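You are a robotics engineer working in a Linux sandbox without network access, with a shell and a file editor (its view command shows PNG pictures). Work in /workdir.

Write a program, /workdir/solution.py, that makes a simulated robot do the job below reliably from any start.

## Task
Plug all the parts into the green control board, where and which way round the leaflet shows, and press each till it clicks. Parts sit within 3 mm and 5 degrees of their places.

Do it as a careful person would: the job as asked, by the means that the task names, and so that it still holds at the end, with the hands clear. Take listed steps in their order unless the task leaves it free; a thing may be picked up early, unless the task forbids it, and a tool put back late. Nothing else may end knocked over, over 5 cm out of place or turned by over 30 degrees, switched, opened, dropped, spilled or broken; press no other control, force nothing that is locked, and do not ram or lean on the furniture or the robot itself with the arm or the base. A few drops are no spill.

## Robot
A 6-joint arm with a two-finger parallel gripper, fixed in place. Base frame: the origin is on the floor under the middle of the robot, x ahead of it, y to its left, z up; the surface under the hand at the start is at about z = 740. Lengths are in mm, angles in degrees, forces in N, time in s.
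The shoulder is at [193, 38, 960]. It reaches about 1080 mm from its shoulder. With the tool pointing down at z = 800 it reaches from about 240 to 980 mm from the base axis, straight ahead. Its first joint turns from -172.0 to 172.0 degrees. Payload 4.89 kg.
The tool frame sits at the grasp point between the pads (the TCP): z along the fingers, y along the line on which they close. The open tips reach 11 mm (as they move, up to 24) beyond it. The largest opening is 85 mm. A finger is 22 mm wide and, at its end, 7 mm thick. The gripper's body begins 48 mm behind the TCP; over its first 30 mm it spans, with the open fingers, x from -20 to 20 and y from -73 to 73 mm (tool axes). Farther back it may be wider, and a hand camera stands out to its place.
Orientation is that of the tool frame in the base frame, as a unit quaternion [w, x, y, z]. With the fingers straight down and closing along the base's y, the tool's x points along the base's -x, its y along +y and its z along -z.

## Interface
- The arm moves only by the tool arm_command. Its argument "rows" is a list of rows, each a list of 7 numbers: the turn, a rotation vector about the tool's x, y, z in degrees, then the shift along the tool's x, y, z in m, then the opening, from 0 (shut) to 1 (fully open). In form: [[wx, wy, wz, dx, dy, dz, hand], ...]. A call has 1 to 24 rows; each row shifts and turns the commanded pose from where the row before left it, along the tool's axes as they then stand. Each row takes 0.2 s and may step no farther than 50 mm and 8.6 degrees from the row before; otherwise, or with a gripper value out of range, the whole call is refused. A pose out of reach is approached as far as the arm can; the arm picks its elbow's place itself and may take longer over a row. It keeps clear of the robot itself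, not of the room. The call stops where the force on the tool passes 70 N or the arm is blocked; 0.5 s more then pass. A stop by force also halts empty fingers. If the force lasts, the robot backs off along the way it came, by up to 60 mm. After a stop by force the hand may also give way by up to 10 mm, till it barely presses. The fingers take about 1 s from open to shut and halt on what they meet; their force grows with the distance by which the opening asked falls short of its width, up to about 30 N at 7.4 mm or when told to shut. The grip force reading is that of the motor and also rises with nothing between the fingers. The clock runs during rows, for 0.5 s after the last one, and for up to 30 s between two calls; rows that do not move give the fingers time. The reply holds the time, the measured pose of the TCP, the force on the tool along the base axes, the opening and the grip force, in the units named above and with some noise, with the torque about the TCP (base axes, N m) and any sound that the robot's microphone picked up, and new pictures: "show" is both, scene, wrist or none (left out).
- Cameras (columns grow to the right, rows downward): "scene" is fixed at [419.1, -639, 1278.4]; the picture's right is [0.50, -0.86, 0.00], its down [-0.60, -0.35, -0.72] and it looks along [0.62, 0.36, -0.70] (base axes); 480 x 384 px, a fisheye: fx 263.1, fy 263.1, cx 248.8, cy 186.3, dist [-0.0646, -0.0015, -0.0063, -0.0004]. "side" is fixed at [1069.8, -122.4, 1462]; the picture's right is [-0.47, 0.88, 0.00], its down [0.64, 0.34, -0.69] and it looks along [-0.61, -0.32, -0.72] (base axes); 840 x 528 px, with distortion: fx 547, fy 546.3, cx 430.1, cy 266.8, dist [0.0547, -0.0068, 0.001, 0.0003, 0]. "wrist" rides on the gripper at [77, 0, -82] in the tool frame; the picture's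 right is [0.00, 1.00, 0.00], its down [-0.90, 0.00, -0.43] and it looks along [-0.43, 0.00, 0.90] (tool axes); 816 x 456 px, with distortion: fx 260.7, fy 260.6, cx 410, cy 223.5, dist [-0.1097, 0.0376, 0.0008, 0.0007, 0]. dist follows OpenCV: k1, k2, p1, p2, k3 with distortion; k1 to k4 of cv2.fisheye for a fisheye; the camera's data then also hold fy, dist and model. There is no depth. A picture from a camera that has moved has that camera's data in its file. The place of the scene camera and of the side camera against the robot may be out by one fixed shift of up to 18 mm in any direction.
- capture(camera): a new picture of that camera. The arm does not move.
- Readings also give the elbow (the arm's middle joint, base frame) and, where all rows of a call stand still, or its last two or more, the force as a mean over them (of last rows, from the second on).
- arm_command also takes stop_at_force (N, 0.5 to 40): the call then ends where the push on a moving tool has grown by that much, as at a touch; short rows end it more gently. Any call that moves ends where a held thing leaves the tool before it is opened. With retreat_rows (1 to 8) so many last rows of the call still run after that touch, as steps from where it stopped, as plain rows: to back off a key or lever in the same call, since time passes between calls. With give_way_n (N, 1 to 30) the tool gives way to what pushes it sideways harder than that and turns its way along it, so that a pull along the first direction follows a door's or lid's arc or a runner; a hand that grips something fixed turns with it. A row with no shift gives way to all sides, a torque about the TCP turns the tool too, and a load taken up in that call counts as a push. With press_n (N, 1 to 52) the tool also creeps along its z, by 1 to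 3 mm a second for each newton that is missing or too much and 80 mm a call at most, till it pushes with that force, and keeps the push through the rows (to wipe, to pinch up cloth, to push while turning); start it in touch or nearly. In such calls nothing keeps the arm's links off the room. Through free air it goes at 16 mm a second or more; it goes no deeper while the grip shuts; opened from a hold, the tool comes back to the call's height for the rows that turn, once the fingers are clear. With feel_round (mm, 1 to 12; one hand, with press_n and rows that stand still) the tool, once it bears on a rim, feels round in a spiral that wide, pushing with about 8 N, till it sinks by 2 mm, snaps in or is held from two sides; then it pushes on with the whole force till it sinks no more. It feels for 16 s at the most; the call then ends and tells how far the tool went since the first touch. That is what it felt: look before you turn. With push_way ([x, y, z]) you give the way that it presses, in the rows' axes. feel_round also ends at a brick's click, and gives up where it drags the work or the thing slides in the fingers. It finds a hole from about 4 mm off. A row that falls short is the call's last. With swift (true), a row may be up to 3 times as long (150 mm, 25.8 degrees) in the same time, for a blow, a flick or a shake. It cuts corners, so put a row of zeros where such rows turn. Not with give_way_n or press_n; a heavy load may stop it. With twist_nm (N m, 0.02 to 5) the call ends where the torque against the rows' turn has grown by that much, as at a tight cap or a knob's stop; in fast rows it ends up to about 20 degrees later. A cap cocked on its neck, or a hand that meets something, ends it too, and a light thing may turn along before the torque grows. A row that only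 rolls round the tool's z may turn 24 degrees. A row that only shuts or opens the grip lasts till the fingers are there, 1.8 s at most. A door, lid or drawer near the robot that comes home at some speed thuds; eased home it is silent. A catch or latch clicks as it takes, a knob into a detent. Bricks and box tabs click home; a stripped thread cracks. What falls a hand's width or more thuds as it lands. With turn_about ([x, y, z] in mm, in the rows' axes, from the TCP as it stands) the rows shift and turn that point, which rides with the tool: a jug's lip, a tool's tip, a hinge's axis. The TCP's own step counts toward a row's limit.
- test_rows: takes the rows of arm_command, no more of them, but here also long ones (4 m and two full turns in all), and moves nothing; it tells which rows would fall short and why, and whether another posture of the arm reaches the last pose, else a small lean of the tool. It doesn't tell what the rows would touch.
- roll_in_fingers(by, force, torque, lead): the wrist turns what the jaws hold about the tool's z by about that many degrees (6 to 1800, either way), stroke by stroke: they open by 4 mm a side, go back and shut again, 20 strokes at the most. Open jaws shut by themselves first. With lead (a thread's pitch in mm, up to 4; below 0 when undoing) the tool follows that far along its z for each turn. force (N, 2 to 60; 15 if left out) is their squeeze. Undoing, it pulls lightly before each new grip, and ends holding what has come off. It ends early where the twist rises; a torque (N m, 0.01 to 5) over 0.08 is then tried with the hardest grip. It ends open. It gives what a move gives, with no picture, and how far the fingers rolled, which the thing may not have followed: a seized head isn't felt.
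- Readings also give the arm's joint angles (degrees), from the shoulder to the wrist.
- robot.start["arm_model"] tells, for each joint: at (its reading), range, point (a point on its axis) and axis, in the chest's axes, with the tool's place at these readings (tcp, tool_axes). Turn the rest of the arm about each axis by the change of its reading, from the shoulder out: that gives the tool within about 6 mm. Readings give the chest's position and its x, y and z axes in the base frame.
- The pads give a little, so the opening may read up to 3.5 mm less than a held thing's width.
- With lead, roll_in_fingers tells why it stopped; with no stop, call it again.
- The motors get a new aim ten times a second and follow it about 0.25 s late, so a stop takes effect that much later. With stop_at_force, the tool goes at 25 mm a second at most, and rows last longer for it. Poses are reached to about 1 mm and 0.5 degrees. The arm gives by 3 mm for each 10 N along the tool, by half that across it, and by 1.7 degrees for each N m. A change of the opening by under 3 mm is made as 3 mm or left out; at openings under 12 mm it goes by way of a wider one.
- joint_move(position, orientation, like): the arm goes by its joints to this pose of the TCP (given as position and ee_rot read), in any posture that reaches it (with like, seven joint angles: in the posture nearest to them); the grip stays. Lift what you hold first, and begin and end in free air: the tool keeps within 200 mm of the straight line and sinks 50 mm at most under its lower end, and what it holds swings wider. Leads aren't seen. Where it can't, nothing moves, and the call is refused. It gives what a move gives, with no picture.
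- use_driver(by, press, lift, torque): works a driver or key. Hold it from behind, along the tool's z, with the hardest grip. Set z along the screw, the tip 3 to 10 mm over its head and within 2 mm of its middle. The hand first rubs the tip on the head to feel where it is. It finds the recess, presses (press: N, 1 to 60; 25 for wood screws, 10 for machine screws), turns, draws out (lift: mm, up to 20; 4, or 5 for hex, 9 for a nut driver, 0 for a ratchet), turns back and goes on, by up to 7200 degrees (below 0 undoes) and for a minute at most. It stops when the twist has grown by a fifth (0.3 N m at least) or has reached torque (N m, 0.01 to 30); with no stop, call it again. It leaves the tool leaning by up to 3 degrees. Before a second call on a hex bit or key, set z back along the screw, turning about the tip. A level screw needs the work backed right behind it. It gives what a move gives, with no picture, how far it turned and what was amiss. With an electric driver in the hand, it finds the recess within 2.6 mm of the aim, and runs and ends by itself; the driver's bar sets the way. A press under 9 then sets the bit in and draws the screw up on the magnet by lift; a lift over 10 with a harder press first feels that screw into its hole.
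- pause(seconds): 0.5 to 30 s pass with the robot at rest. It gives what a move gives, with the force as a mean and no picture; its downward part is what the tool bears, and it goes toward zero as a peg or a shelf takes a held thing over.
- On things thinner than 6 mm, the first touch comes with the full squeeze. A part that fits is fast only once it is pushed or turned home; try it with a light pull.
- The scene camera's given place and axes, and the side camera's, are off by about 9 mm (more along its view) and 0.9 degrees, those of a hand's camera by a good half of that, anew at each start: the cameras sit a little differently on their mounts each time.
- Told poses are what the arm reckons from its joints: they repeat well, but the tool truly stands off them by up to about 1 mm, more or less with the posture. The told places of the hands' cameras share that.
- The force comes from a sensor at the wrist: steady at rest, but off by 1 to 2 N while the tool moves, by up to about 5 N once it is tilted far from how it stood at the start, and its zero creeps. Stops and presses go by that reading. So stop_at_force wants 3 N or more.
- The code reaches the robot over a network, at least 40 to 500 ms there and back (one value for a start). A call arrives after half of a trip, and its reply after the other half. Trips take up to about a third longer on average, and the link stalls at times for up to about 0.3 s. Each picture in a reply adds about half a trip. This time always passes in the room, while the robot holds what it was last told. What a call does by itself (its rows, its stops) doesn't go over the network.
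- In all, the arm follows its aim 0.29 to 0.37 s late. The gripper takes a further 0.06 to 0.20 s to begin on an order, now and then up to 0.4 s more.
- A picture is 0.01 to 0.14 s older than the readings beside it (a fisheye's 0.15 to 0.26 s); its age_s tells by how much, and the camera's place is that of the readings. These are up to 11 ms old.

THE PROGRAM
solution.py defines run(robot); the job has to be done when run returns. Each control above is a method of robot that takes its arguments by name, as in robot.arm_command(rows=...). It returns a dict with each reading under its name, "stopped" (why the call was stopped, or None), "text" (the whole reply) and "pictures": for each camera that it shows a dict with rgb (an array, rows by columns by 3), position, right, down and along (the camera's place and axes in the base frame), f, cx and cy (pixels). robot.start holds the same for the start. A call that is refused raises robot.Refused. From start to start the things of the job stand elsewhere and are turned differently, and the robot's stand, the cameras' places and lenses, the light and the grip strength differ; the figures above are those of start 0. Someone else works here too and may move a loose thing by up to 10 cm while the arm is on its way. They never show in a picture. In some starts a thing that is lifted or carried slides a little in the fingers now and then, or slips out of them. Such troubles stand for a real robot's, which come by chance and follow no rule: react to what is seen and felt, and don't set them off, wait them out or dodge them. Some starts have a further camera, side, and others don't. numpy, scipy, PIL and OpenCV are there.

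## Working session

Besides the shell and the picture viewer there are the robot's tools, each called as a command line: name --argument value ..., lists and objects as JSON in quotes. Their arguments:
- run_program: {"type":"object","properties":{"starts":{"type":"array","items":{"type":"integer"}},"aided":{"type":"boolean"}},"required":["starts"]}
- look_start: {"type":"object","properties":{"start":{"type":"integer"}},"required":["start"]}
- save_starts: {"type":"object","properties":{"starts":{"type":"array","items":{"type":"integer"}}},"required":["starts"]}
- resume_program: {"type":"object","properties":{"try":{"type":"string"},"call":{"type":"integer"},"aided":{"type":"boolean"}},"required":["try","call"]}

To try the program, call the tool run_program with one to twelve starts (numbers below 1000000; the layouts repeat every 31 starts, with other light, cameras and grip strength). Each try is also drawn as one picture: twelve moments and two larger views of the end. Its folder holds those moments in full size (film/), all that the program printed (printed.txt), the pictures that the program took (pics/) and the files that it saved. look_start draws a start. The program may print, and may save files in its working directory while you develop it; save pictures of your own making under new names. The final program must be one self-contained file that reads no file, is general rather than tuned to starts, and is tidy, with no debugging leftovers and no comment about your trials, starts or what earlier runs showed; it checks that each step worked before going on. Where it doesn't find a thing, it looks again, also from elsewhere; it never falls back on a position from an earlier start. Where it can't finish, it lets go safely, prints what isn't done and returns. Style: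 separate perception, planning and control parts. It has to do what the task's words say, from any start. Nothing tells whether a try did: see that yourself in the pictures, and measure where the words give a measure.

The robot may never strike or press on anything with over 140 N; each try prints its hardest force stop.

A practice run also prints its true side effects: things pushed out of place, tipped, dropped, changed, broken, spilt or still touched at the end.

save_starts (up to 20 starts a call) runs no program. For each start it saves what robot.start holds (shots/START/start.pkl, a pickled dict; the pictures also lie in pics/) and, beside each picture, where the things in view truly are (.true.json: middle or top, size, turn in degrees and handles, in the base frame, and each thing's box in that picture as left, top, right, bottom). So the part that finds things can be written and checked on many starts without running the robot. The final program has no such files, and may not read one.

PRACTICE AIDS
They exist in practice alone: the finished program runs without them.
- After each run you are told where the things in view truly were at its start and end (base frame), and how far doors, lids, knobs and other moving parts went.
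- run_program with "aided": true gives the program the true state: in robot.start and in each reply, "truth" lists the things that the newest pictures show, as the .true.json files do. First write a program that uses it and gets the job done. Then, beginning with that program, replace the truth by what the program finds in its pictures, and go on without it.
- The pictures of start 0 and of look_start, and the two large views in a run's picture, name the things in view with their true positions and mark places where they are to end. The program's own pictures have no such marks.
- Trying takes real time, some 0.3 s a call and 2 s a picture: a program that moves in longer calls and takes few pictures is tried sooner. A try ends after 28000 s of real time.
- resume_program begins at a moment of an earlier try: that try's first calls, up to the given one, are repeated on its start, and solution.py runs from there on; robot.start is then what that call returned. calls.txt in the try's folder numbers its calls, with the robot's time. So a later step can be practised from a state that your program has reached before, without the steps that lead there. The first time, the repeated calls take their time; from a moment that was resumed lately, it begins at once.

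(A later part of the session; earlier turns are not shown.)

```bash
cd /workdir && ls && wc -l src/*.py dev/*.py && cat src/0_head.py src/a_geometry.py
```

```text
build.sh
dev
mk.sh
pics
runs
shots
solution.py
src
start0
truthlist.py
    25 src/0_head.py
   212 src/a_geometry.py
   253 src/b_models.py
   757 src/c_perception.py
   440 src/d_planning.py
   628 src/e_control.py
    61 dev/ba.py
    87 dev/base.py
    97 dev/core0.py
    31 dev/dbg.py
    15 dev/e1.py
    39 dev/fit1.py
    24 dev/fit2.py
    16 dev/fit3.py
    26 dev/fit4.py
    14 dev/fit5.py
    22 dev/fit6.py
    14 dev/fit7.py
  2315 dev/lib.py
    17 dev/m_all.py
    11 dev/m_survey.py
     8 dev/show1.py
    15 dev/show2.py
    13 dev/show3.py
    15 dev/show4.py
    49 dev/spy.py
    15 dev/stats.py
    24 dev/t1.py
    16 dev/t10.py
    14 dev/t2.py
     9 dev/t3.py
    13 dev/t4.py
    20 dev/t5.py
     8 dev/t6.py
    30 dev/t7.py
    11 dev/t8.py
    24 dev/t9.py
    16 dev/tcol.py
    22 dev/tplan.py
     8 dev/v1.py
     7 dev/v2.py
    12 dev/v3.py
    16 dev/v4.py
    12 dev/v5.py
    33 dev/xp.py
  5514 total
"""Plug the thirteen parts into the control board, in the order and the way round of the leaflet.

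The parts of this file build on each other from top to bottom:

  Geometry    poses, convex solids and the camera's lens
  Models      the parts, the board, the holder, the leaflet and the hand, as solids
  Perception  finds those models in pictures of the wrist camera, and calibrates that camera
  Planning    arm kinematics, grasps, regrasps, viewpoints and paths
  Control     moves the arm, and carries out the job with a check after every step

Lengths are in mm and angles in degrees. A pose is a 4 x 4 matrix.
"""

from collections import Counter
from dataclasses import dataclass, field, replace
from functools import cache, cached_property
from itertools import product

import cv2
import numpy as np
from numpy.linalg import norm
from scipy.spatial import ConvexHull
from scipy.spatial.transform import Rotation


# ======================================================================================
# Geometry: poses, convex solids, the camera
# ======================================================================================

UP = np.array([0.0, 0.0, 1.0])


def pose(rotation, position=(0, 0, 0)):
    out = np.eye(4)
    out[:3, :3], out[:3, 3] = rotation, position
    return out


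def shift(x=0.0, y=0.0, z=0.0):
    return pose(np.eye(3), (x, y, z))


def turn(axis, degrees):
    """A turn about "x", "y" or "z"; a stack of poses for an array of angles."""
    i, j = {"x": (1, 2), "y": (2, 0), "z": (0, 1)}[axis]
    angles = np.radians(degrees)
    out = np.tile(np.eye(4), (*np.shape(angles), 1, 1))
    out[..., i, i] = out[..., j, j] = np.cos(angles)
    out[..., j, i], out[..., i, j] = np.sin(angles), -np.sin(angles)
    return out


def turned_about(point, rotation):
    return shift(*point) @ rotation @ shift(*-np.asarray(point))


def twist(vector):
    """Pose from a rotation vector (degrees) followed by a shift (mm)."""
    return pose(cv2.Rodrigues(np.radians(np.asarray(vector[:3], float)))[0], vector[3:6])


def untwist(transform):
    angles = Rotation.from_matrix(transform[:3, :3]).as_rotvec()
    return np.r_[np.degrees(angles), transform[:3, 3]]


def inverse(transform):
    rotation = transform[:3, :3].T
    return pose(rotation, -rotation @ transform[:3, 3])


def apply(transform, points):
    return np.asarray(points, float) @ transform[:3, :3].T + transform[:3, 3]


def spread(transforms, points):
    """The points as each of several poses places them."""
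    return points @ transforms[:, :3, :3].transpose(0, 2, 1) + transforms[:, None, :3, 3]


def blend(start, end, share):
    """The pose that lies this share of the straight way from start to end."""
    return start @ twist(untwist(inverse(start) @ end) * share)


def gap(first, second):
    """Distance (mm) and angle (degrees) between two poses."""
    step = untwist(inverse(first) @ second)
    return norm(step[3:]), norm(step[:3])


def unit(vectors):
    vectors = np.asarray(vectors, float)
    return vectors / np.maximum(norm(vectors, axis=-1, keepdims=True), 1e-9)


def heading(vector):
    return float(np.degrees(np.arctan2(vector[1], vector[0])))


def angle_between(first, second):
    return np.degrees(np.arccos(np.clip((unit(first) * unit(second)).sum(-1), -1, 1)))


def solve_robustly(residuals, start, rounds=8, scale=2.0, exact=0):
    """Gauss-Newton on whitened residuals; but for the last exact ones, outliers count less."""
    values = np.array(start, float)
    for _ in range(rounds):
        error = residuals(values)
        jacobian = np.array([(residuals(values + 1e-3 * axis) - error) / 1e-3
                             for axis in np.eye(len(values))])
        weights = 1 / np.sqrt(1 + (error / scale) ** 2)
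        weights[len(weights) - exact:] = 1
        weighted = jacobian * weights
        step = np.linalg.solve(weighted @ jacobian.T + 1e-6 * np.eye(len(values)), -weighted @ error)
        values += step
        if np.abs(step).max() < 2e-3:
            break
    return values


class Solid:
    """A convex solid of one colour, spanned between two polygons with as many corners."""

    def __init__(self, lower, upper, colour):
        self.lower, self.upper = np.array(lower, float), np.array(upper, float)
        self.colour = colour
        self.corners = np.vstack([self.lower, self.upper])

    def moved(self, transform):
        return Solid(apply(transform, self.lower), apply(transform, self.upper), self.colour)

    def planes(self):
        lower, upper = self.lower, self.upper
        caps = [np.cross(ring[1] - ring[0], ring[2] - ring[1]) for ring in (lower, upper)]
        normals = unit(np.vstack([np.cross(np.roll(lower, -1, 0) - lower, upper - lower), *caps]))
        anchors = np.vstack([lower, lower[:1], upper[:1]])
        normals *= np.sign(((anchors - self.corners.mean(0)) * normals).sum(1))[:, None]
        return np.c_[normals, (normals * anchors).sum(1)]

    def edges(self):
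        starts = np.vstack([self.lower, self.upper, self.lower])
        ends = np.vstack([np.roll(self.lower, -1, 0), np.roll(self.upper, -1, 0), self.upper])
        return starts, ends


def box(length, width, z0, z1, colour, x=0.0, y=0.0, taper=0.0):
    """An upright box; its lower face is drawn in by taper on every side (the upper if negative)."""
    signs = np.array([(-1, -1), (1, -1), (1, 1), (-1, 1)])
    rings = [np.c_[signs * (length / 2 - inset, width / 2 - inset) + (x, y), np.full(4, z)]
             for z, inset in ((z0, max(taper, 0)), (z1, max(-taper, 0)))]
    return Solid(*rings, colour)


def cylinder(diameter, z0, z1, colour, x=0.0, y=0.0, taper=0.0):
    sides = 20 if diameter > 8 else 10
    angles = (np.arange(sides) + 0.5) * 2 * np.pi / sides
    circle = np.c_[np.cos(angles), np.sin(angles)] * (1 + (np.pi / sides) ** 2 / 3)
    rings = [np.c_[circle * (diameter / 2 - inset) + (x, y), np.full(sides, z)]
             for z, inset in ((z0, max(taper, 0)), (z1, max(-taper, 0)))]
    return Solid(*rings, colour)


class Shape:
    """A union of convex solids that can be ray-cast and measured against."""

    def __init__(self, solids, spacing=1.3):
        self.solids, self.spacing = list(solids), spacing
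        planes = [solid.planes() for solid in self.solids]
        self.planes = np.vstack(planes).astype(np.float32)
        self.firsts = np.cumsum([0] + [len(p) for p in planes[:-1]])
        self.colours = np.array([COLOURS.index(solid.colour) for solid in self.solids])
        self.corners = np.vstack([solid.corners for solid in self.solids])
        self.low, self.high = self.corners.min(0), self.corners.max(0)
        self.middle = (self.low + self.high) / 2
        self.radius = norm(self.corners - self.middle, axis=1).max()

    @cached_property
    def edge_samples(self):
        """Points along all edges, and the edges' directions there."""
        points, tangents = [], []
        for solid in self.solids:
            for start, end in zip(*solid.edges()):
                count = int(round(norm(end - start) / self.spacing))
                shares = (np.arange(count) + 0.5) / max(count, 1)
                points.append(start + shares[:, None] * (end - start))
                tangents.append(np.tile(unit(end - start), (count, 1)))
        return np.vstack(points), np.vstack(tangents)

    def cast(self, origin, rays):
        """Distance to the first hit of each unit ray (inf if none), and the solid that it hits."""
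        slope = self.planes[:, :3] @ np.asarray(rays, np.float32).T
        slope[slope == 0] = 1e-9
        reach = (self.planes[:, 3] - self.planes[:, :3] @ np.float32(origin))[:, None] / slope
        enter = np.maximum.reduceat(np.where(slope < 0, reach, -np.inf), self.firsts)
        leave = np.minimum.reduceat(np.where(slope > 0, reach, np.inf), self.firsts)
        enter[(enter > leave) | (enter < 0)] = np.inf
        return enter.min(0), enter.argmin(0)

    def distance(self, points):
        """A lower bound of each point's distance from the shape; negative inside."""
        heights = self.planes[:, :3] @ np.asarray(points, np.float32).T - self.planes[:, 3:]
        return np.maximum.reduceat(heights, self.firsts).min(0)


class Lens:
    """Projection of a pinhole camera with OpenCV distortion, or of a fisheye."""

    def __init__(self, picture):
        self.focal = np.array([picture["f"], picture.get("fy", picture["f"])], float)
        self.centre = np.array([picture["cx"], picture["cy"]], float)
        self.dist = np.array(picture.get("dist", np.zeros(5)), float)
        self.fisheye = picture.get("model") == "fisheye"
        self.size = np.array(picture["rgb"].shape[1::-1])

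    def _distort(self, flat):
        r2 = (flat ** 2).sum(-1, keepdims=True)
        if self.fisheye:
            radius = np.sqrt(r2) + 1e-9
            angle = np.arctan(radius)
            return flat / radius * angle * np.polyval(np.r_[self.dist[3::-1], 1], angle ** 2)
        k1, k2, p1, p2, k3 = np.r_[self.dist, 0][:5]
        skew = 2 * (flat * (p2, p1)).sum(-1, keepdims=True)
        return flat * (1 + r2 * (k1 + r2 * (k2 + r2 * k3)) + skew) + r2 * (p2, p1)

    def project(self, points):
        """Pixels of points in camera axes; those behind or far aside land outside the picture."""
        flat = points[..., :2] / np.maximum(points[..., 2:], 1e-3)
        wide = (flat ** 2).sum(-1, keepdims=True) > (30 if self.fisheye else 4.5)
        return np.where(wide, -1e3, self._distort(np.clip(flat, -6, 6)) * self.focal + self.centre)

    def rays(self, pixels):
        target = (np.asarray(pixels, float) - self.centre) / self.focal
        flat = target.copy()
        for _ in range(12):
            flat += 0.8 * (target - self._distort(flat))
        return unit(np.concatenate([flat, np.ones_like(flat[..., :1])], -1))
```

```bash
cd /workdir && cat src/b_models.py
```

```text
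# ======================================================================================
# Models: what the things of the job look like, and where the leaflet puts them
# ======================================================================================

PALETTE = {  # under a light in which the bench top reads (120, 120, 120)
    "table": (120, 120, 120), "wood": (138, 102, 68), "pcb": (24, 68, 37),
    "black": (35, 34, 35), "white": (176, 173, 167), "silver": (130, 126, 125),
    "orange": (180, 80, 30), "red": (168, 34, 32), "green": (52, 120, 58),
    "teal": (36, 108, 114), "yellow": (162, 135, 28), "gold": (120, 86, 22),
    "blue": (22, 40, 84), "purple": (70, 35, 82)}
COLOURS = list(PALETTE)

BENCH_HEIGHT = 740.0     # a first guess; it is measured along with the board
BOARD_HEIGHT = 18.0      # of the circuit board's top over the bench
RIM_HEIGHT = 7.6         # of the highest sockets over the circuit board
WORK_RADIUS = 430.0      # loose parts are looked for this far round the board


@dataclass(eq=False)
class Kind:
    """A kind of part. Its frame has the board's axes when seated, and the origin at its foot."""

    name: str
    solids: list
    seats: list               # origins in the board's frame
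    mark: tuple               # colours of which at least one shows from any side
    symmetry: int = 1         # so many turns about z look and fit the same
    entry: float = 7.0        # it first meets its socket this far above its seat
    pockets: tuple = ()       # origins in the holder's frame

    @cached_property
    def shape(self):
        return Shape(self.solids)

    @cached_property
    def twins(self):
        return [turn("z", 360 * step / self.symmetry) for step in range(self.symmetry)]

    @cached_property
    def mass_centre(self):
        volumes = [ConvexHull(solid.corners).volume for solid in self.solids]
        return np.average([solid.corners.mean(0) for solid in self.solids], 0, volumes)

    @cached_property
    def rests(self):
        """The ways it can lie on the plane z = 0: (pose, tilt that tips it over), best first."""
        corners = self.shape.corners - self.mass_centre
        found = []
        for *down, offset in ConvexHull(corners).equations:
            rotation = Rotation.align_vectors([(0, 0, -1)], [down])[0].as_matrix()
            lying = corners @ rotation.T
            footprint = ConvexHull(lying[lying[:, 2] < offset + 0.15, :2], qhull_options="QJ")
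            tipping = np.degrees(np.arctan2(-footprint.equations[:, 2].max(), -offset))
            found.append((shift(z=-offset) @ pose(rotation) @ shift(*-self.mass_centre), tipping))
        rests = []
        for rest, tipping in sorted(found, key=lambda item: -item[1]):
            if tipping > 4 and all((rest @ twin)[2, :3] @ other[2, :3] < 0.99
                                   for other, _ in rests for twin in self.twins):
                rests.append((rest, tipping))
        return rests


def module(length, width, colour, rail, rail_y):
    """A small circuit board on two rails; the back one is the shorter, which keys it."""
    return [box(length, width, 8.5, 10.1, colour), box(rail, 1.8, 0, 8.5, "black", y=-rail_y),
            box(rail - 5, 1.8, 0, 8.5, "black", y=rail_y)]


def eye(x):
    return cylinder(16, -5.4, 7, "silver").moved(shift(x, 0, 18.5) @ turn("x", 90))


KINDS = [  # in the order of the leaflet's steps
    Kind("processor module", [
        *module(45.7, 19.7, "blue", 42.4, 8.2), box(9.7, 8.7, 10.1, 15.2, "silver", x=-19.7),
        *[box(37.8, 2.4, 10.1, 18.3, "black", y=y) for y in (-8.6, 8.6)],
        cylinder(3, 10.1, 12.3, "white", x=15),
        box(7.9, 7.9, 10.1, 11.1, "black").moved(shift(3) @ turn("z", 45))],
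        seats=[(-14, 0, 0)], mark=("blue", "black")),
    Kind("motor driver", [
        *module(23.7, 17.8, "purple", 20.4, 7.2), box(13.9, 17, 10.1, 21, "silver", x=-4),
        cylinder(6.3, 10.1, 16.8, "yellow", x=7.9)],
        seats=[(40, 0, 0), (78, 0, 0)], mark=("purple",)),
    Kind("radio module", [
        *module(29.7, 17.8, "black", 26.4, 7.2), cylinder(5.9, 10.1, 25.6, "gold", x=-10),
        *[box(21.8, 2.2, 10.1, 18, "black", y=y) for y in (-7.8, 7.8)],
        box(13.8, 11.7, 10.1, 12.8, "silver", x=5.1)],
        seats=[(-74, 0, 0)], mark=("black",)),
    Kind("relay", [box(18.8, 15.2, 6.6, 22.3, "orange"), box(17, 13, 0, 6.6, "black")],
         seats=[(42, 48, 0), (78, 48, 0)], mark=("orange",), symmetry=2),
    Kind("terminal block", [
        box(20.6, 12.7, 8.2, 19.7, "green"), box(20, 7.1, 0, 8.2, "green"),
        *[solid for x in (-7.5, -2.5, 2.5, 7.5) for solid in (
            cylinder(2.9, 19.7, 19.75, "silver", x), box(2.7, 12.8, 11.8, 14.5, "pcb", x))]],
        seats=[(-76, 48, 0), (-36, 48, 0)], mark=("green",), symmetry=2, entry=8.5,
        pockets=((-75, 0, 5), (-25, 0, 5))),
    Kind("blade fuse", [
        box(18.8, 4.7, 7, 19.7, "red"), *[box(5.3, 0.8, 0, 7, "silver", x) for x in (-4.65, 4.65)]],
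        seats=[(3, 48, 0)], mark=("red",), symmetry=2, pockets=((20, 0, 5),)),
    Kind("display module", [
        *module(39.6, 29.6, "pcb", 36.4, 13.2), box(39.5, 21.6, 10.1, 18.5, "white", y=-4),
        box(34, 17, 18.5, 18.6, "black", y=-4), box(39.6, 2.4, 10.1, 18.3, "black", y=13.6)],
        seats=[(-28, -44, 0)], mark=("black",)),
    Kind("buzzer", [
        cylinder(18.8, 6, 16.8, "black"), cylinder(13, 0, 6, "black"),
        cylinder(3, 16.8, 16.9, "gold")],
        seats=[(-78, -46, 0)], mark=("black",), symmetry=20),
    Kind("distance sensor", [
        box(45, 1.5, 8.5, 28.6, "teal", y=6.1), box(12, 5.4, 0, 12, "white", y=1.5),
        eye(-13), eye(13)],
        seats=[(70, -46, 0)], mark=("teal",), entry=8.5, pockets=((78, -1.5, 5),)),
    Kind("speed knob", [
        cylinder(19.3, 0, 15.7, "yellow"), cylinder(19.3, 15.7, 16.9, "yellow", taper=-1.2),
        cylinder(6.4, -0.05, 0, "black")],
        seats=[(22, -46, 8)], mark=("yellow",), symmetry=20, entry=13.0)]

BOARD = Shape([
    box(200, 140, -1.6, 0, "pcb"), box(220, 160, -BOARD_HEIGHT, -11, "silver"),
    *[box(24.2, 11.2, 0, 7.6, "green", x, 48) for x in (-76, -36)],
    *[box(21, 17.1, 0, 6, "black", x, 48) for x in (42, 78)],
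    *[box(length - 2.5 * (1 + side), 5.8, 0, 6, "black", x, y + side * rail_y)
      for x, y, length, rail_y in ((-74, 0, 30.3, 7.2), (-14, 0, 46.3, 8.2), (40, 0, 24.3, 7.2),
                                   (78, 0, 24.3, 7.2), (-28, -44, 40.3, 13.2))
      for side in (-1, 1)],
    box(21.2, 7.7, 0, 6.6, "black", 3, 48), box(16.3, 9.5, 0, 7.6, "white", 70, -44.5),
    cylinder(17, 0, 5.5, "black", -78, -46), box(12, 12, 0, 7, "pcb", 22, -46),
    cylinder(6, 7, 19.5, "silver", 22, -46),
    *[cylinder(5.5, 0, 2, "silver", x, y) for x in (-95, 95) for y in (-65, 65)]], spacing=4)

LABELS = [  # the white print on the board: text and middle
    ("MOTOR", -75.70, 32.52), ("MOTOR", -35.90, 32.52), ("FUSE", 3.00, 32.48),
    ("RELAY", 41.78, 32.39), ("RELAY", 77.55, 32.39), ("RADIO", -73.79, -15.22),
    ("CPU", -14.10, -15.24), ("DRIVER", 39.69, -15.13), ("DRIVER", 77.45, -15.14),
    ("BUZZER", -77.72, -60.70), ("SPEED", 21.74, -62.33), ("RANGE", 69.41, -58.78)]

HOLDER = Shape([box(219, 39.5, 0, 5, "white")] + [
    solid for x, length, width, top in ((-75, 21, 8, 10.6), (-25, 21, 8, 10.6),
                                        (20, 20.7, 7.1, 15.8), (78, 14.2, 8.2, 11.2))
    for solid in (box(length + 6, width + 6, 5, top, "white", x),
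                  box(length, width, top, top + 0.05, "table", x))], spacing=2.5)

# The leaflet's frame: the middle of its lower edge, with y pointing away from the board.
LEAFLET_WIDTH, LEAFLET_TOP = 420.0, 270.0
LEAFLET = [box(LEAFLET_WIDTH + 30, 300, 0, 10 * step + 10, "white", y=146 + 5 * step)
           for step in range(int(LEAFLET_TOP / 10))]
NEIGHBOURS = [  # room left for whatever stands beside and behind it, and for the wall
    *[box(500, 400, 0, 70, "table", x, -200) for x in (-650, 650)],
    *[box(600, 400, 0, LEAFLET_TOP, "table", x, 230) for x in (-620, 620)],
    box(1900, 400, 0, 2000, "table", y=480)]

CAMERA = shift(76.8, 0, -81.7) @ turn("y", -25.5) @ turn("z", 90)  # in the frame of the tool
FULL_OPENING = 85.0
PAD_WIDTH, PAD_LENGTH = 22.0, 37.5


def fingertip(opening):
    """How far the tips reach beyond the TCP: the fingers swing on an arc."""
    return np.sqrt(57.5 ** 2 - (np.asarray(opening) / 2 - 5.7) ** 2) - 33.2


def lowest_tip(tool, opening):
    """The height of the lowest corner of the fingers' pads."""
    pad = finger(opening)[0].corners
    return apply(tool, np.vstack([pad, pad * (1, -1, 1)]))[:, 2].min()


def finger(opening):
    """The finger on the side of the tool's +y, with its links."""
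    def link(start, end, width, thickness):
        across = unit(np.subtract(end, start))[::-1] * (1, -1) * thickness / 2
        ring = np.array([start - across, start + across, end + across, end - across])
        return Solid(*[np.c_[np.full(4, x), ring] for x in (-width / 2, width / 2)], "black")

    y, z = opening / 2, fingertip(opening)
    return [box(PAD_WIDTH, 6.6, z - PAD_LENGTH, z, "black", y=y + 3.3),
            link((y + 10, z - 7), (y + 10, z - 40), 14, 8),
            link((y + 7, z - 46), (y + 31, z - 51), 27, 13),
            link((13.2, -77.5), (y + 7.5, z - 44.5), 39, 12),
            link((y + 25.5, z - 51), (0.17 * y + 55, -63 - 0.56 * y), 27, 12)]


PALM = [box(40, 75, -100, -50, "black"), cylinder(76, -150, -92, "black"),
        box(16, 40, -130, -85, "black", x=-43)]
CAMERA_BODY = box(28, 28, -28, 2, "black").moved(CAMERA)


@dataclass(eq=False)
class Part:
    """A part as it is believed to lie, and the views that showed it there."""

    kind: Kind
    pose: np.ndarray
    views: list = field(default_factory=list)
    verdict: object = None

    @property
    def middle(self):
        return apply(self.pose, self.kind.shape.middle)


@dataclass
class Scene:
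    """All that is known of the workplace. Poses are in the robot's base frame."""

    board: np.ndarray = None
    leaflet: np.ndarray = None
    holder: np.ndarray = None
    loose: list = field(default_factory=list)
    seated: list = field(default_factory=list)      # (kind, seat)
    clutter: np.ndarray = None                      # points over leads and other low things
    bench_points: np.ndarray = None                 # a grid over what is surely bench

    @property
    def bench(self):
        """A frame on the bench top, under the board."""
        return self.board @ shift(z=-BOARD_HEIGHT)

    @property
    def unfitted(self):
        """The kinds of which a socket is still empty."""
        return [kind for kind in KINDS if self.free_seats(kind)]

    def free_seats(self, kind):
        return [seat for seat in kind.seats if (kind, seat) not in self.seated]

    def seat_under(self, part):
        """The free seat in whose socket the part stands the right way round, if any."""
        for seat, twin in product(self.free_seats(part.kind), part.kind.twins):
            miss = untwist(inverse(self.board @ shift(*seat)) @ part.pose @ twin)
            if norm(miss[:3]) < 12 and norm(miss[3:5]) < 2.2 and miss[5] < part.kind.entry - 2.5:
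                return seat
        return None

    def things(self, without=None):
        """(shape, pose) of the board, the holder and the parts."""
        things = [(BOARD, self.board)]
        things += [(kind.shape, self.board @ shift(*seat)) for kind, seat in self.seated]
        things += [(part.kind.shape, part.pose) for part in self.loose if part is not without]
        return things + ([] if self.holder is None else [(HOLDER, self.holder)])

    def obstacles(self, without=None):
        solids = [solid.moved(at) for shape, at in self.things(without) for solid in shape.solids]
        if self.leaflet is not None:
            solids += [solid.moved(self.leaflet) for solid in LEAFLET + NEIGHBOURS]
        return solids

    def is_open(self, points):
        """Which points lie neither under the leaflet nor among the things beside it."""
        local = apply(inverse(self.leaflet), points)
        x, y = np.abs(local[..., 0]), local[..., 1]
        return (x < 440) & (y < np.where(x < LEAFLET_WIDTH / 2 + 20, 0, 60))
```

```bash
cd /workdir && cat src/e_control.py | head -420
```

```text
# ======================================================================================
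# Control: the arm, looking round, and the job itself
# ======================================================================================

MAX_ROWS = 24
TOUCH_FORCE = 4.0                    # ends a careful move
GUIDE_FORCE = 10.0                   # lets a part find its way into a socket
PRESS_FORCES = (20.0, 30.0, 42.0)    # tried in turn until the part clicks
HANDLINGS = 6                        # of one part, before it is given up
BARE_SPOT = (45.0, -25.0, 0.0)       # on the board, with room for the fingertips


class Trouble(Exception):
    """A step didn't work out. The message tells what was seen or felt."""


@dataclass
class Hold:
    """The part in the hand."""

    kind: Kind
    grasp: Grasps
    imprint: Imprint = None

    @property
    def in_tool(self):
        return inverse(self.grasp.tools[0])

    @in_tool.setter
    def in_tool(self, at):
        self.grasp.tools[0] = inverse(at)

    @property
    def width(self):
        return self.grasp.widths[0]


class Arm:
    """Turns poses into the robot's rows, and keeps track of the hand and of what it holds."""

    def __init__(self, robot, scene):
        self.robot, self.scene, self.reading = robot, scene, robot.start
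        self.kinematics = Kinematics(robot.start)
        self.offset = np.zeros(3)        # of the place that the pictures tell from the one read
        self.alignments = 0
        self.aim = self.tool             # where the rows so far have sent the hand
        self.command = FULL_OPENING
        self.hold = None
        self.clicks = 0

    @property
    def tool(self):
        w, x, y, z = self.reading["ee_rot"]
        return pose(Rotation.from_quat((x, y, z, w)).as_matrix(), self.reading["position"] + self.offset)

    @property
    def opening(self):
        return float(np.clip(self.reading["grip_width"], 0, FULL_OPENING))

    def follow(self, tools, **options):
        """Send the hand through the poses, one row each. False if it was stopped on the way."""
        steps = [untwist(inverse(last) @ tool) for last, tool in zip([self.aim, *tools], tools)]
        rows = [[*step[:3].tolist(), *(step[3:] / 1000).tolist(), self.command / FULL_OPENING]
                for step in steps]
        for first in range(0, len(rows), MAX_ROWS):
            try:
                self.reading = self.robot.arm_command(rows=rows[first:first + MAX_ROWS], **options)
            except self.robot.Refused as refusal:
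                raise Trouble(f"a move was refused: {refusal}") from refusal
            self.clicks += any(sound in str(self.reading.get("heard")) for sound in ("snap", "click"))
            stopped = self.reading["stopped"]
            self.aim = self.tool if stopped or "press_n" in options else tools[:first + MAX_ROWS][-1]
            if self.hold is not None and (self.opening < 2 or "left the tool" in str(stopped)):
                self.hold = None
                raise Trouble("the part has slipped out of the fingers")
            if stopped:
                return False
        return True

    @staticmethod
    def line(start, goal, step):
        distance, angle = gap(start, goal)
        count = max(1, int(np.ceil(max(distance / step, angle / 7))))
        return [blend(start, goal, (index + 1) / count) for index in range(count)]

    def move(self, goal, step=15.0):
        """Go straight to a pose in free air."""
        if not self.follow(self.line(self.aim, goal, step)):
            raise Trouble(f"the arm was stopped: {self.reading['stopped']}")

    def creep(self, goal, step=4.0):
        """Go straight toward a pose until the hand touches something. How far it stayed short."""
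        self.follow(self.line(self.aim, goal, step), stop_at_force=TOUCH_FORCE)
        return gap(self.aim, goal)[0]

    def correct(self, tolerance):
        """Make up for the distance by which the hand has missed its aim."""
        goal = self.aim
        for _ in range(3):
            if max(gap(self.tool, goal)) < tolerance:
                return
            self.aim = blend(goal, self.tool, 0.7 if max(gap(self.tool, goal)) < 1 else 1.0)
            self.move(goal)
        if max(gap(self.tool, goal)) > 3:
            raise Trouble("the arm falls short of its aim")

    def navigator(self):
        load = np.zeros((0, 3))
        if self.hold is not None:
            load = apply(self.hold.in_tool, self.hold.kind.shape.corners)
        return Navigator(self.kinematics, self.scene, max(self.opening, self.command), load)

    def travel(self, goal):
        """Go to a pose in free air, over and round the obstacles."""
        route = self.navigator().route(self.aim, goal)
        if route is None:
            raise Trouble("there is no free way for the arm")
        step = 40.0 if self.hold is None else 28.0
        tools = self.line(self.aim, route[0], 15) + [route[0]] if gap(self.aim, route[0])[0] > 1 else []
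        for tool, following in zip(route, route[1:]):
            distance, angle = gap(tools[-1] if tools else self.aim, following)
            if distance > step or angle > 8:
                tools.append(tool)
        tools += [route[-1]] * 2 + self.line(route[-1], goal, 15)
        if not self.follow(tools):
            raise Trouble(f"the arm was stopped: {self.reading['stopped']}")
        self.correct(1.5)

    def set_opening(self, opening):
        self.command = float(np.clip(opening, 0, FULL_OPENING))
        self.follow([self.aim] * 2)

    def touch_down(self, depth):
        """Lower the fingertips until they touch. Their height then, or None if nothing was there."""
        if self.follow(self.line(self.aim, shift(z=-depth) @ self.aim, 0.6), stop_at_force=TOUCH_FORCE):
            return None
        return lowest_tip(self.tool, self.opening)

    def press(self, force, feel=0.0):
        """Push straight down with this force, first feeling round for a hole if asked to."""
        options = {"feel_round": feel} if feel else {}
        way = (self.aim[:3, :3].T @ -UP).tolist()
        self.follow([self.aim] * (2 if feel else 6), press_n=force, push_way=way, **options)

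    def press_home(self):
        """Push ever harder until it clicks, then ease off. Whether it did click."""
        before = self.clicks
        for force in PRESS_FORCES:
            if self.clicks == before:
                self.press(force)
        self.press(1.0)
        return self.clicks > before

    def weight(self):
        """What pulls the tool down, as the sensor reads it at rest."""
        self.follow([self.aim] * 4)
        return -self.reading["mean force"][2]

    def picture(self):
        """A picture of the wrist camera, taken at rest."""
        self.follow([self.aim], show="wrist")
        return self.reading["pictures"]["wrist"]

    def align(self, told):
        """Bring the readings into line with the tool's place as the newest picture tells it."""
        self.alignments += 1
        change = (told - self.tool)[:3, 3] / self.alignments
        self.offset, self.aim = self.offset + change, shift(*change) @ self.aim


class Scout:
    """Takes the wrist camera round, and keeps the scene up to date with what it shows."""

    def __init__(self, arm, scene):
        self.arm, self.scene, self.camera = arm, scene, Camera()

    def view(self):
        view = self.camera.view(self.arm.picture(), self.arm.opening, self.scene)
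        self.arm.align(view.tool)
        return view

    def look_at(self, target, distance, earlier=()):
        if self.arm.hold is None:
            self.arm.command = FULL_OPENING
        tool = self.arm.navigator().viewpoint(target, distance, self.arm.aim, earlier)
        if tool is None:
            raise Trouble(f"the camera can't be brought to see {np.round(target)}")
        self.arm.travel(tool)
        return self.view()

    # ---- the workplace ----

    def survey(self):
        """Find the board, the leaflet, the holder and the parts, and calibrate the camera."""
        scene = self.scene
        views = self.find_workplace()
        for _ in range(6):
            views.append(self.look_at(scene.board[:3, 3], 180, views[2:]))
            scene.board, agreeing = register_board(views[2:], scene.board, 14, scene.things(), 10, True)
        if agreeing < 12:
            raise Trouble("the board's print can't be read")
        scene.board[2, 3] = self.feel_board()
        scene.board, agreeing = register_board(views[2:], scene.board, 5, scene.things(), 0.05, True)
        note("calibrated", agreeing, untwist(self.camera.correction), scene.board[:3, 3])
        scene.leaflet = find_leaflet(views, scene)[1]
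        self.place_holder(views)
        self.search([kind for kind in KINDS for _ in kind.seats], scene.bench[:3, 3], views)
        scene.clutter, scene.bench_points = find_clutter(views, scene), find_bench_points(scene)

    def find_workplace(self):
        """Find the board and its leaflet from high above. Returns the last two views."""
        scene, base = self.scene, self.arm.kinematics.base
        pictures = self.arm.robot.start["pictures"]
        fixed = [Camera().view(picture, None) for name, picture in pictures.items() if name != "wrist"]
        sighted = sorted((found for view in fixed for found in find_boards([view], base, 1000)[:2]),
                         key=lambda found: -found[0])
        ring = [turn("z", bearing) @ shift(700, 0, BENCH_HEIGHT + BOARD_HEIGHT)
                for bearing in (0, -30, -60, 30, 60, -90, 90)]
        for scene.board in [at for score, at in sighted if score > 0.5] + ring:
            views = []
            for _ in range(4):
                try:
                    views.append(self.look_at(scene.board[:3, 3], 400, views))
                except Trouble:
                    break
                score, board = find_boards(views, scene.board[:3, 3], 260)[0]
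                if score < 0.55:
                    break
                scene.board = board
                fit, leaflet = find_leaflet(views, scene)
                if len(views) > 1 and fit > 0.42:
                    scene.leaflet = leaflet
                    return views[-2:]
        raise Trouble("the board and its leaflet weren't found")

    def feel_board(self):
        """The height of the circuit board, by a light touch of the shut fingertips."""
        arm, board = self.arm, self.scene.board
        tools = board @ shift(*BARE_SPOT) @ turn("z", [0, 180]) @ turn("y", 180) @ shift(z=-fingertip(0))
        rolls = np.abs(arm.kinematics.solve(shift(z=HOVER) @ tools)[0][:, 5])
        if np.isnan(rolls).all():
            return board[2, 3]
        tool = tools[np.nanargmin(rolls)]
        arm.command = 0.0
        arm.travel(hover_over(tool))
        self.check_board(self.view())
        touched = arm.creep(shift(z=4) @ tool) > 1 or None
        height = None if touched else arm.touch_down(8)
        note("felt", height, board[2, 3])
        arm.move(hover_over(tool))
        return board[2, 3] if height is None else height

    def check_board(self, view):
        """Update the board's pose from a close view. Whether the view shows it where it was."""
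        scene, hold = self.scene, self.arm.hold
        things = scene.things() + ([(hold.kind.shape, view.tool @ hold.in_tool)] if hold else [])
        board, agreeing = register_board([view], scene.board, 4, things)
        note("board", untwist(inverse(scene.board) @ board)[2:], agreeing)
        if agreeing:
            scene.board = board
        return agreeing > 0

    def refind_board(self):
        """Look for the board from above, near where it was."""
        scene, views = self.scene, []
        for distance in (200, 260, 330, 330):
            views.append(self.look_at(scene.board[:3, 3], distance, views))
            for board in (scene.board, find_boards(views, scene.board[:3, 3], 130)[0][1]):
                board[2, 3] = scene.board[2, 3]
                board, agreeing = register_board(views, board, 12, [], 0.3)
                note("refind", untwist(inverse(scene.board) @ board)[2:], agreeing)
                if agreeing >= 3:
                    scene.board = board
                    return
        raise Trouble("the board isn't where it was")

    def place_holder(self, views):
        score, holder = find_holder(views, self.scene)
        self.scene.holder = None
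        if score > 0.25:
            close = best_views(views, holder[:3, 3], 4)
            self.scene.holder = refine(HOLDER, holder, close, (0.1, 0.1, 5, 8, 8, 0.3), self.scene.things())

    # ---- loose parts ----

    def search(self, wanted, near, views):
        """Look round, adding to the views, until the scene holds the wanted kinds of parts."""
        scene = self.scene
        grid = apply(scene.leaflet, list(product(range(-360, 361, 120), range(-480, 1, 110), [0])))
        grid = list(grid[np.argsort(norm(grid - near, axis=1))])
        spots, visited = [], []
        for view in views:
            spots += self.take_stock(view, views, wanted)
        for _ in range(30):
            missing = Counter(wanted) - Counter(part.kind for part in scene.loose)
            spots = [(strength, point) for strength, point in spots if not self.explained(point)
                     and all(norm(point - other) > 25 for other in visited)]
            strength, target = max(spots, key=lambda spot: spot[0] - norm(spot[1] - near) / 2500,
                                   default=(0, None))
            grid = [point for point in grid if all(norm(point - other) > 25 for other in visited)
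                    and not any(v.resolution(point) > 0.8 and v.shows(point, 60) > 0.7 for v in views)
                    and bench_share(views, point) > 0.2]
            if not missing:
                return
            if strength < 0.42 and grid:
                target = grid[0]
            if target is None:
                return
            visited.append(target)
            try:
                views.append(self.look_at(target, 190, best_views(views, target, 2)))
            except Trouble:
                continue
            spots += self.take_stock(views[-1], views, wanted)

    def explained(self, point):
        return any(norm(part.middle - point) < part.kind.shape.radius for part in self.scene.loose)

    def take_stock(self, view, views, wanted):
        """Add the parts that a view newly shows to the scene. Returns the other spots in it."""
        scene, doubtful = self.scene, []
        for strength, point in find_spots(view, scene):
            if self.explained(point):
                continue
            part = None
            if view.resolution(point) > 0.85 and view in best_views(views, point, 2):
                part = identify(point, views, scene.unfitted, scene)
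                missing = list(Counter(wanted) - Counter(other.kind for other in scene.loose))
                if len(missing) < 3 and (part is None or not part.verdict.convincing):
                    part = identify(point, views, missing, scene, any_tilt=True)
            if part is not None and part.verdict.convincing:
                note("found", part.kind.name, part.middle, part.verdict)
                self.admit(part)
            else:
                doubtful.append((strength, point))
        return doubtful

    def admit(self, part):
        """Add a part to the scene. Of two that would take up the same room, the likelier stays."""
        scene = self.scene
        rivals = [other for other in scene.loose if overlap(part, other) > 0.12]
        scene.loose = [other for other in scene.loose if other not in rivals]
        rivals = [polish(fit_part(other.kind, other.pose, part.views, scene, scene.things()), scene, scene.things())
                  for other in [part, *rivals]] if rivals else [part]
        scene.loose.append(max(rivals, key=lambda other: other.verdict.score))

    def find(self, kind):
        """The loose parts of a kind, one after the other, each just seen where it lies."""
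        scene, near, views = self.scene, self.arm.tool[:3, 3], []
        for attempt in range(4):
            seen = False
            for part in [part for part in reversed(scene.loose) if part.kind is kind]:
                near, views = part.middle, []
                found = self.study(part, views)
                if found is not None and found.kind is kind:
                    seen = True
                    yield found
            if seen:
                return
            if attempt == 2:
                for part in list(scene.loose):
                    self.study(part, [])
            near = np.r_[near[:2], scene.bench[2, 3]]
            views = [*views, self.look_at(near, 230, views)]
            if not self.check_board(views[-1]):
                self.refind_board()
            self.search([kind], near, views)

    def study(self, part, views):
        """Look at a part afresh from several sides, and replace it by what lies there, if any."""
        scene = self.scene
        views.append(self.look_at(part.middle, 145))
        things = scene.things(part)
        for kinds, any_tilt in (([part.kind], False), ([part.kind], True), (scene.unfitted, False)):
            views.append(self.look_at(part.middle, 145, views))
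            found = [fit_part(part.kind, part.pose, views[-3:], scene, things),
                     identify(part.middle, views, kinds, scene, part, any_tilt or not
                              lies_flat(part.kind, part.pose, scene) and len(kinds) == 1)]
            best = polish(max(filter(None, found), key=lambda other: other.verdict.score), scene, things)
            note("study", best.kind.name, best.verdict, "up", best.pose[2, :3], "moved", gap(best.pose, part.pose)[0])
            if best.verdict.quality > 0.3 or best.verdict.evidence < 50:
                break
        scene.loose.remove(part)
        if not best.verdict.convincing:
            return None
        scene.loose.append(best)
        return best

    def confirm(self, part):
        """See, from just over it, that a part still lies there, and exactly where."""
        view, things = self.view(), self.scene.things(part)
        views = [view] if lies_flat(part.kind, part.pose, self.scene) else [view, *part.views]
        at = settle(part.kind, part.pose, views, self.scene, things, (3, 2, 1.5))
        verdict = judge(part.kind.shape, at, [view], things)
        note("confirm", untwist(inverse(part.pose) @ at), verdict)
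        if verdict.outline < 0.25 or max(gap(at, part.pose)) > 5:
            raise Trouble("the part isn't where it was seen")
        part.pose = at

    def check_hold(self, view):
        """Update the held part's pose in the hand. How far it has slid since the last check."""
        hold = self.arm.hold
        at, agreement = hold.imprint.locate(view)
        corners = hold.kind.shape.corners
        slid = norm(apply(at, corners) - apply(hold.in_tool, corners), axis=1).max()
        note("in hand", untwist(at @ inverse(hold.in_tool))[1], apply(at, hold.kind.shape.middle) - apply(hold.in_tool, hold.kind.shape.middle), agreement, "down", view.tool[2, :3] * -1)
        if agreement < 0.25:
            raise Trouble("the part has turned in the fingers")
        if slid > 0.7:
            hold.in_tool = at
        return slid


class Fitter:
    """Carries out the job, part by part."""

    def __init__(self, robot):
        self.scene = Scene()
```

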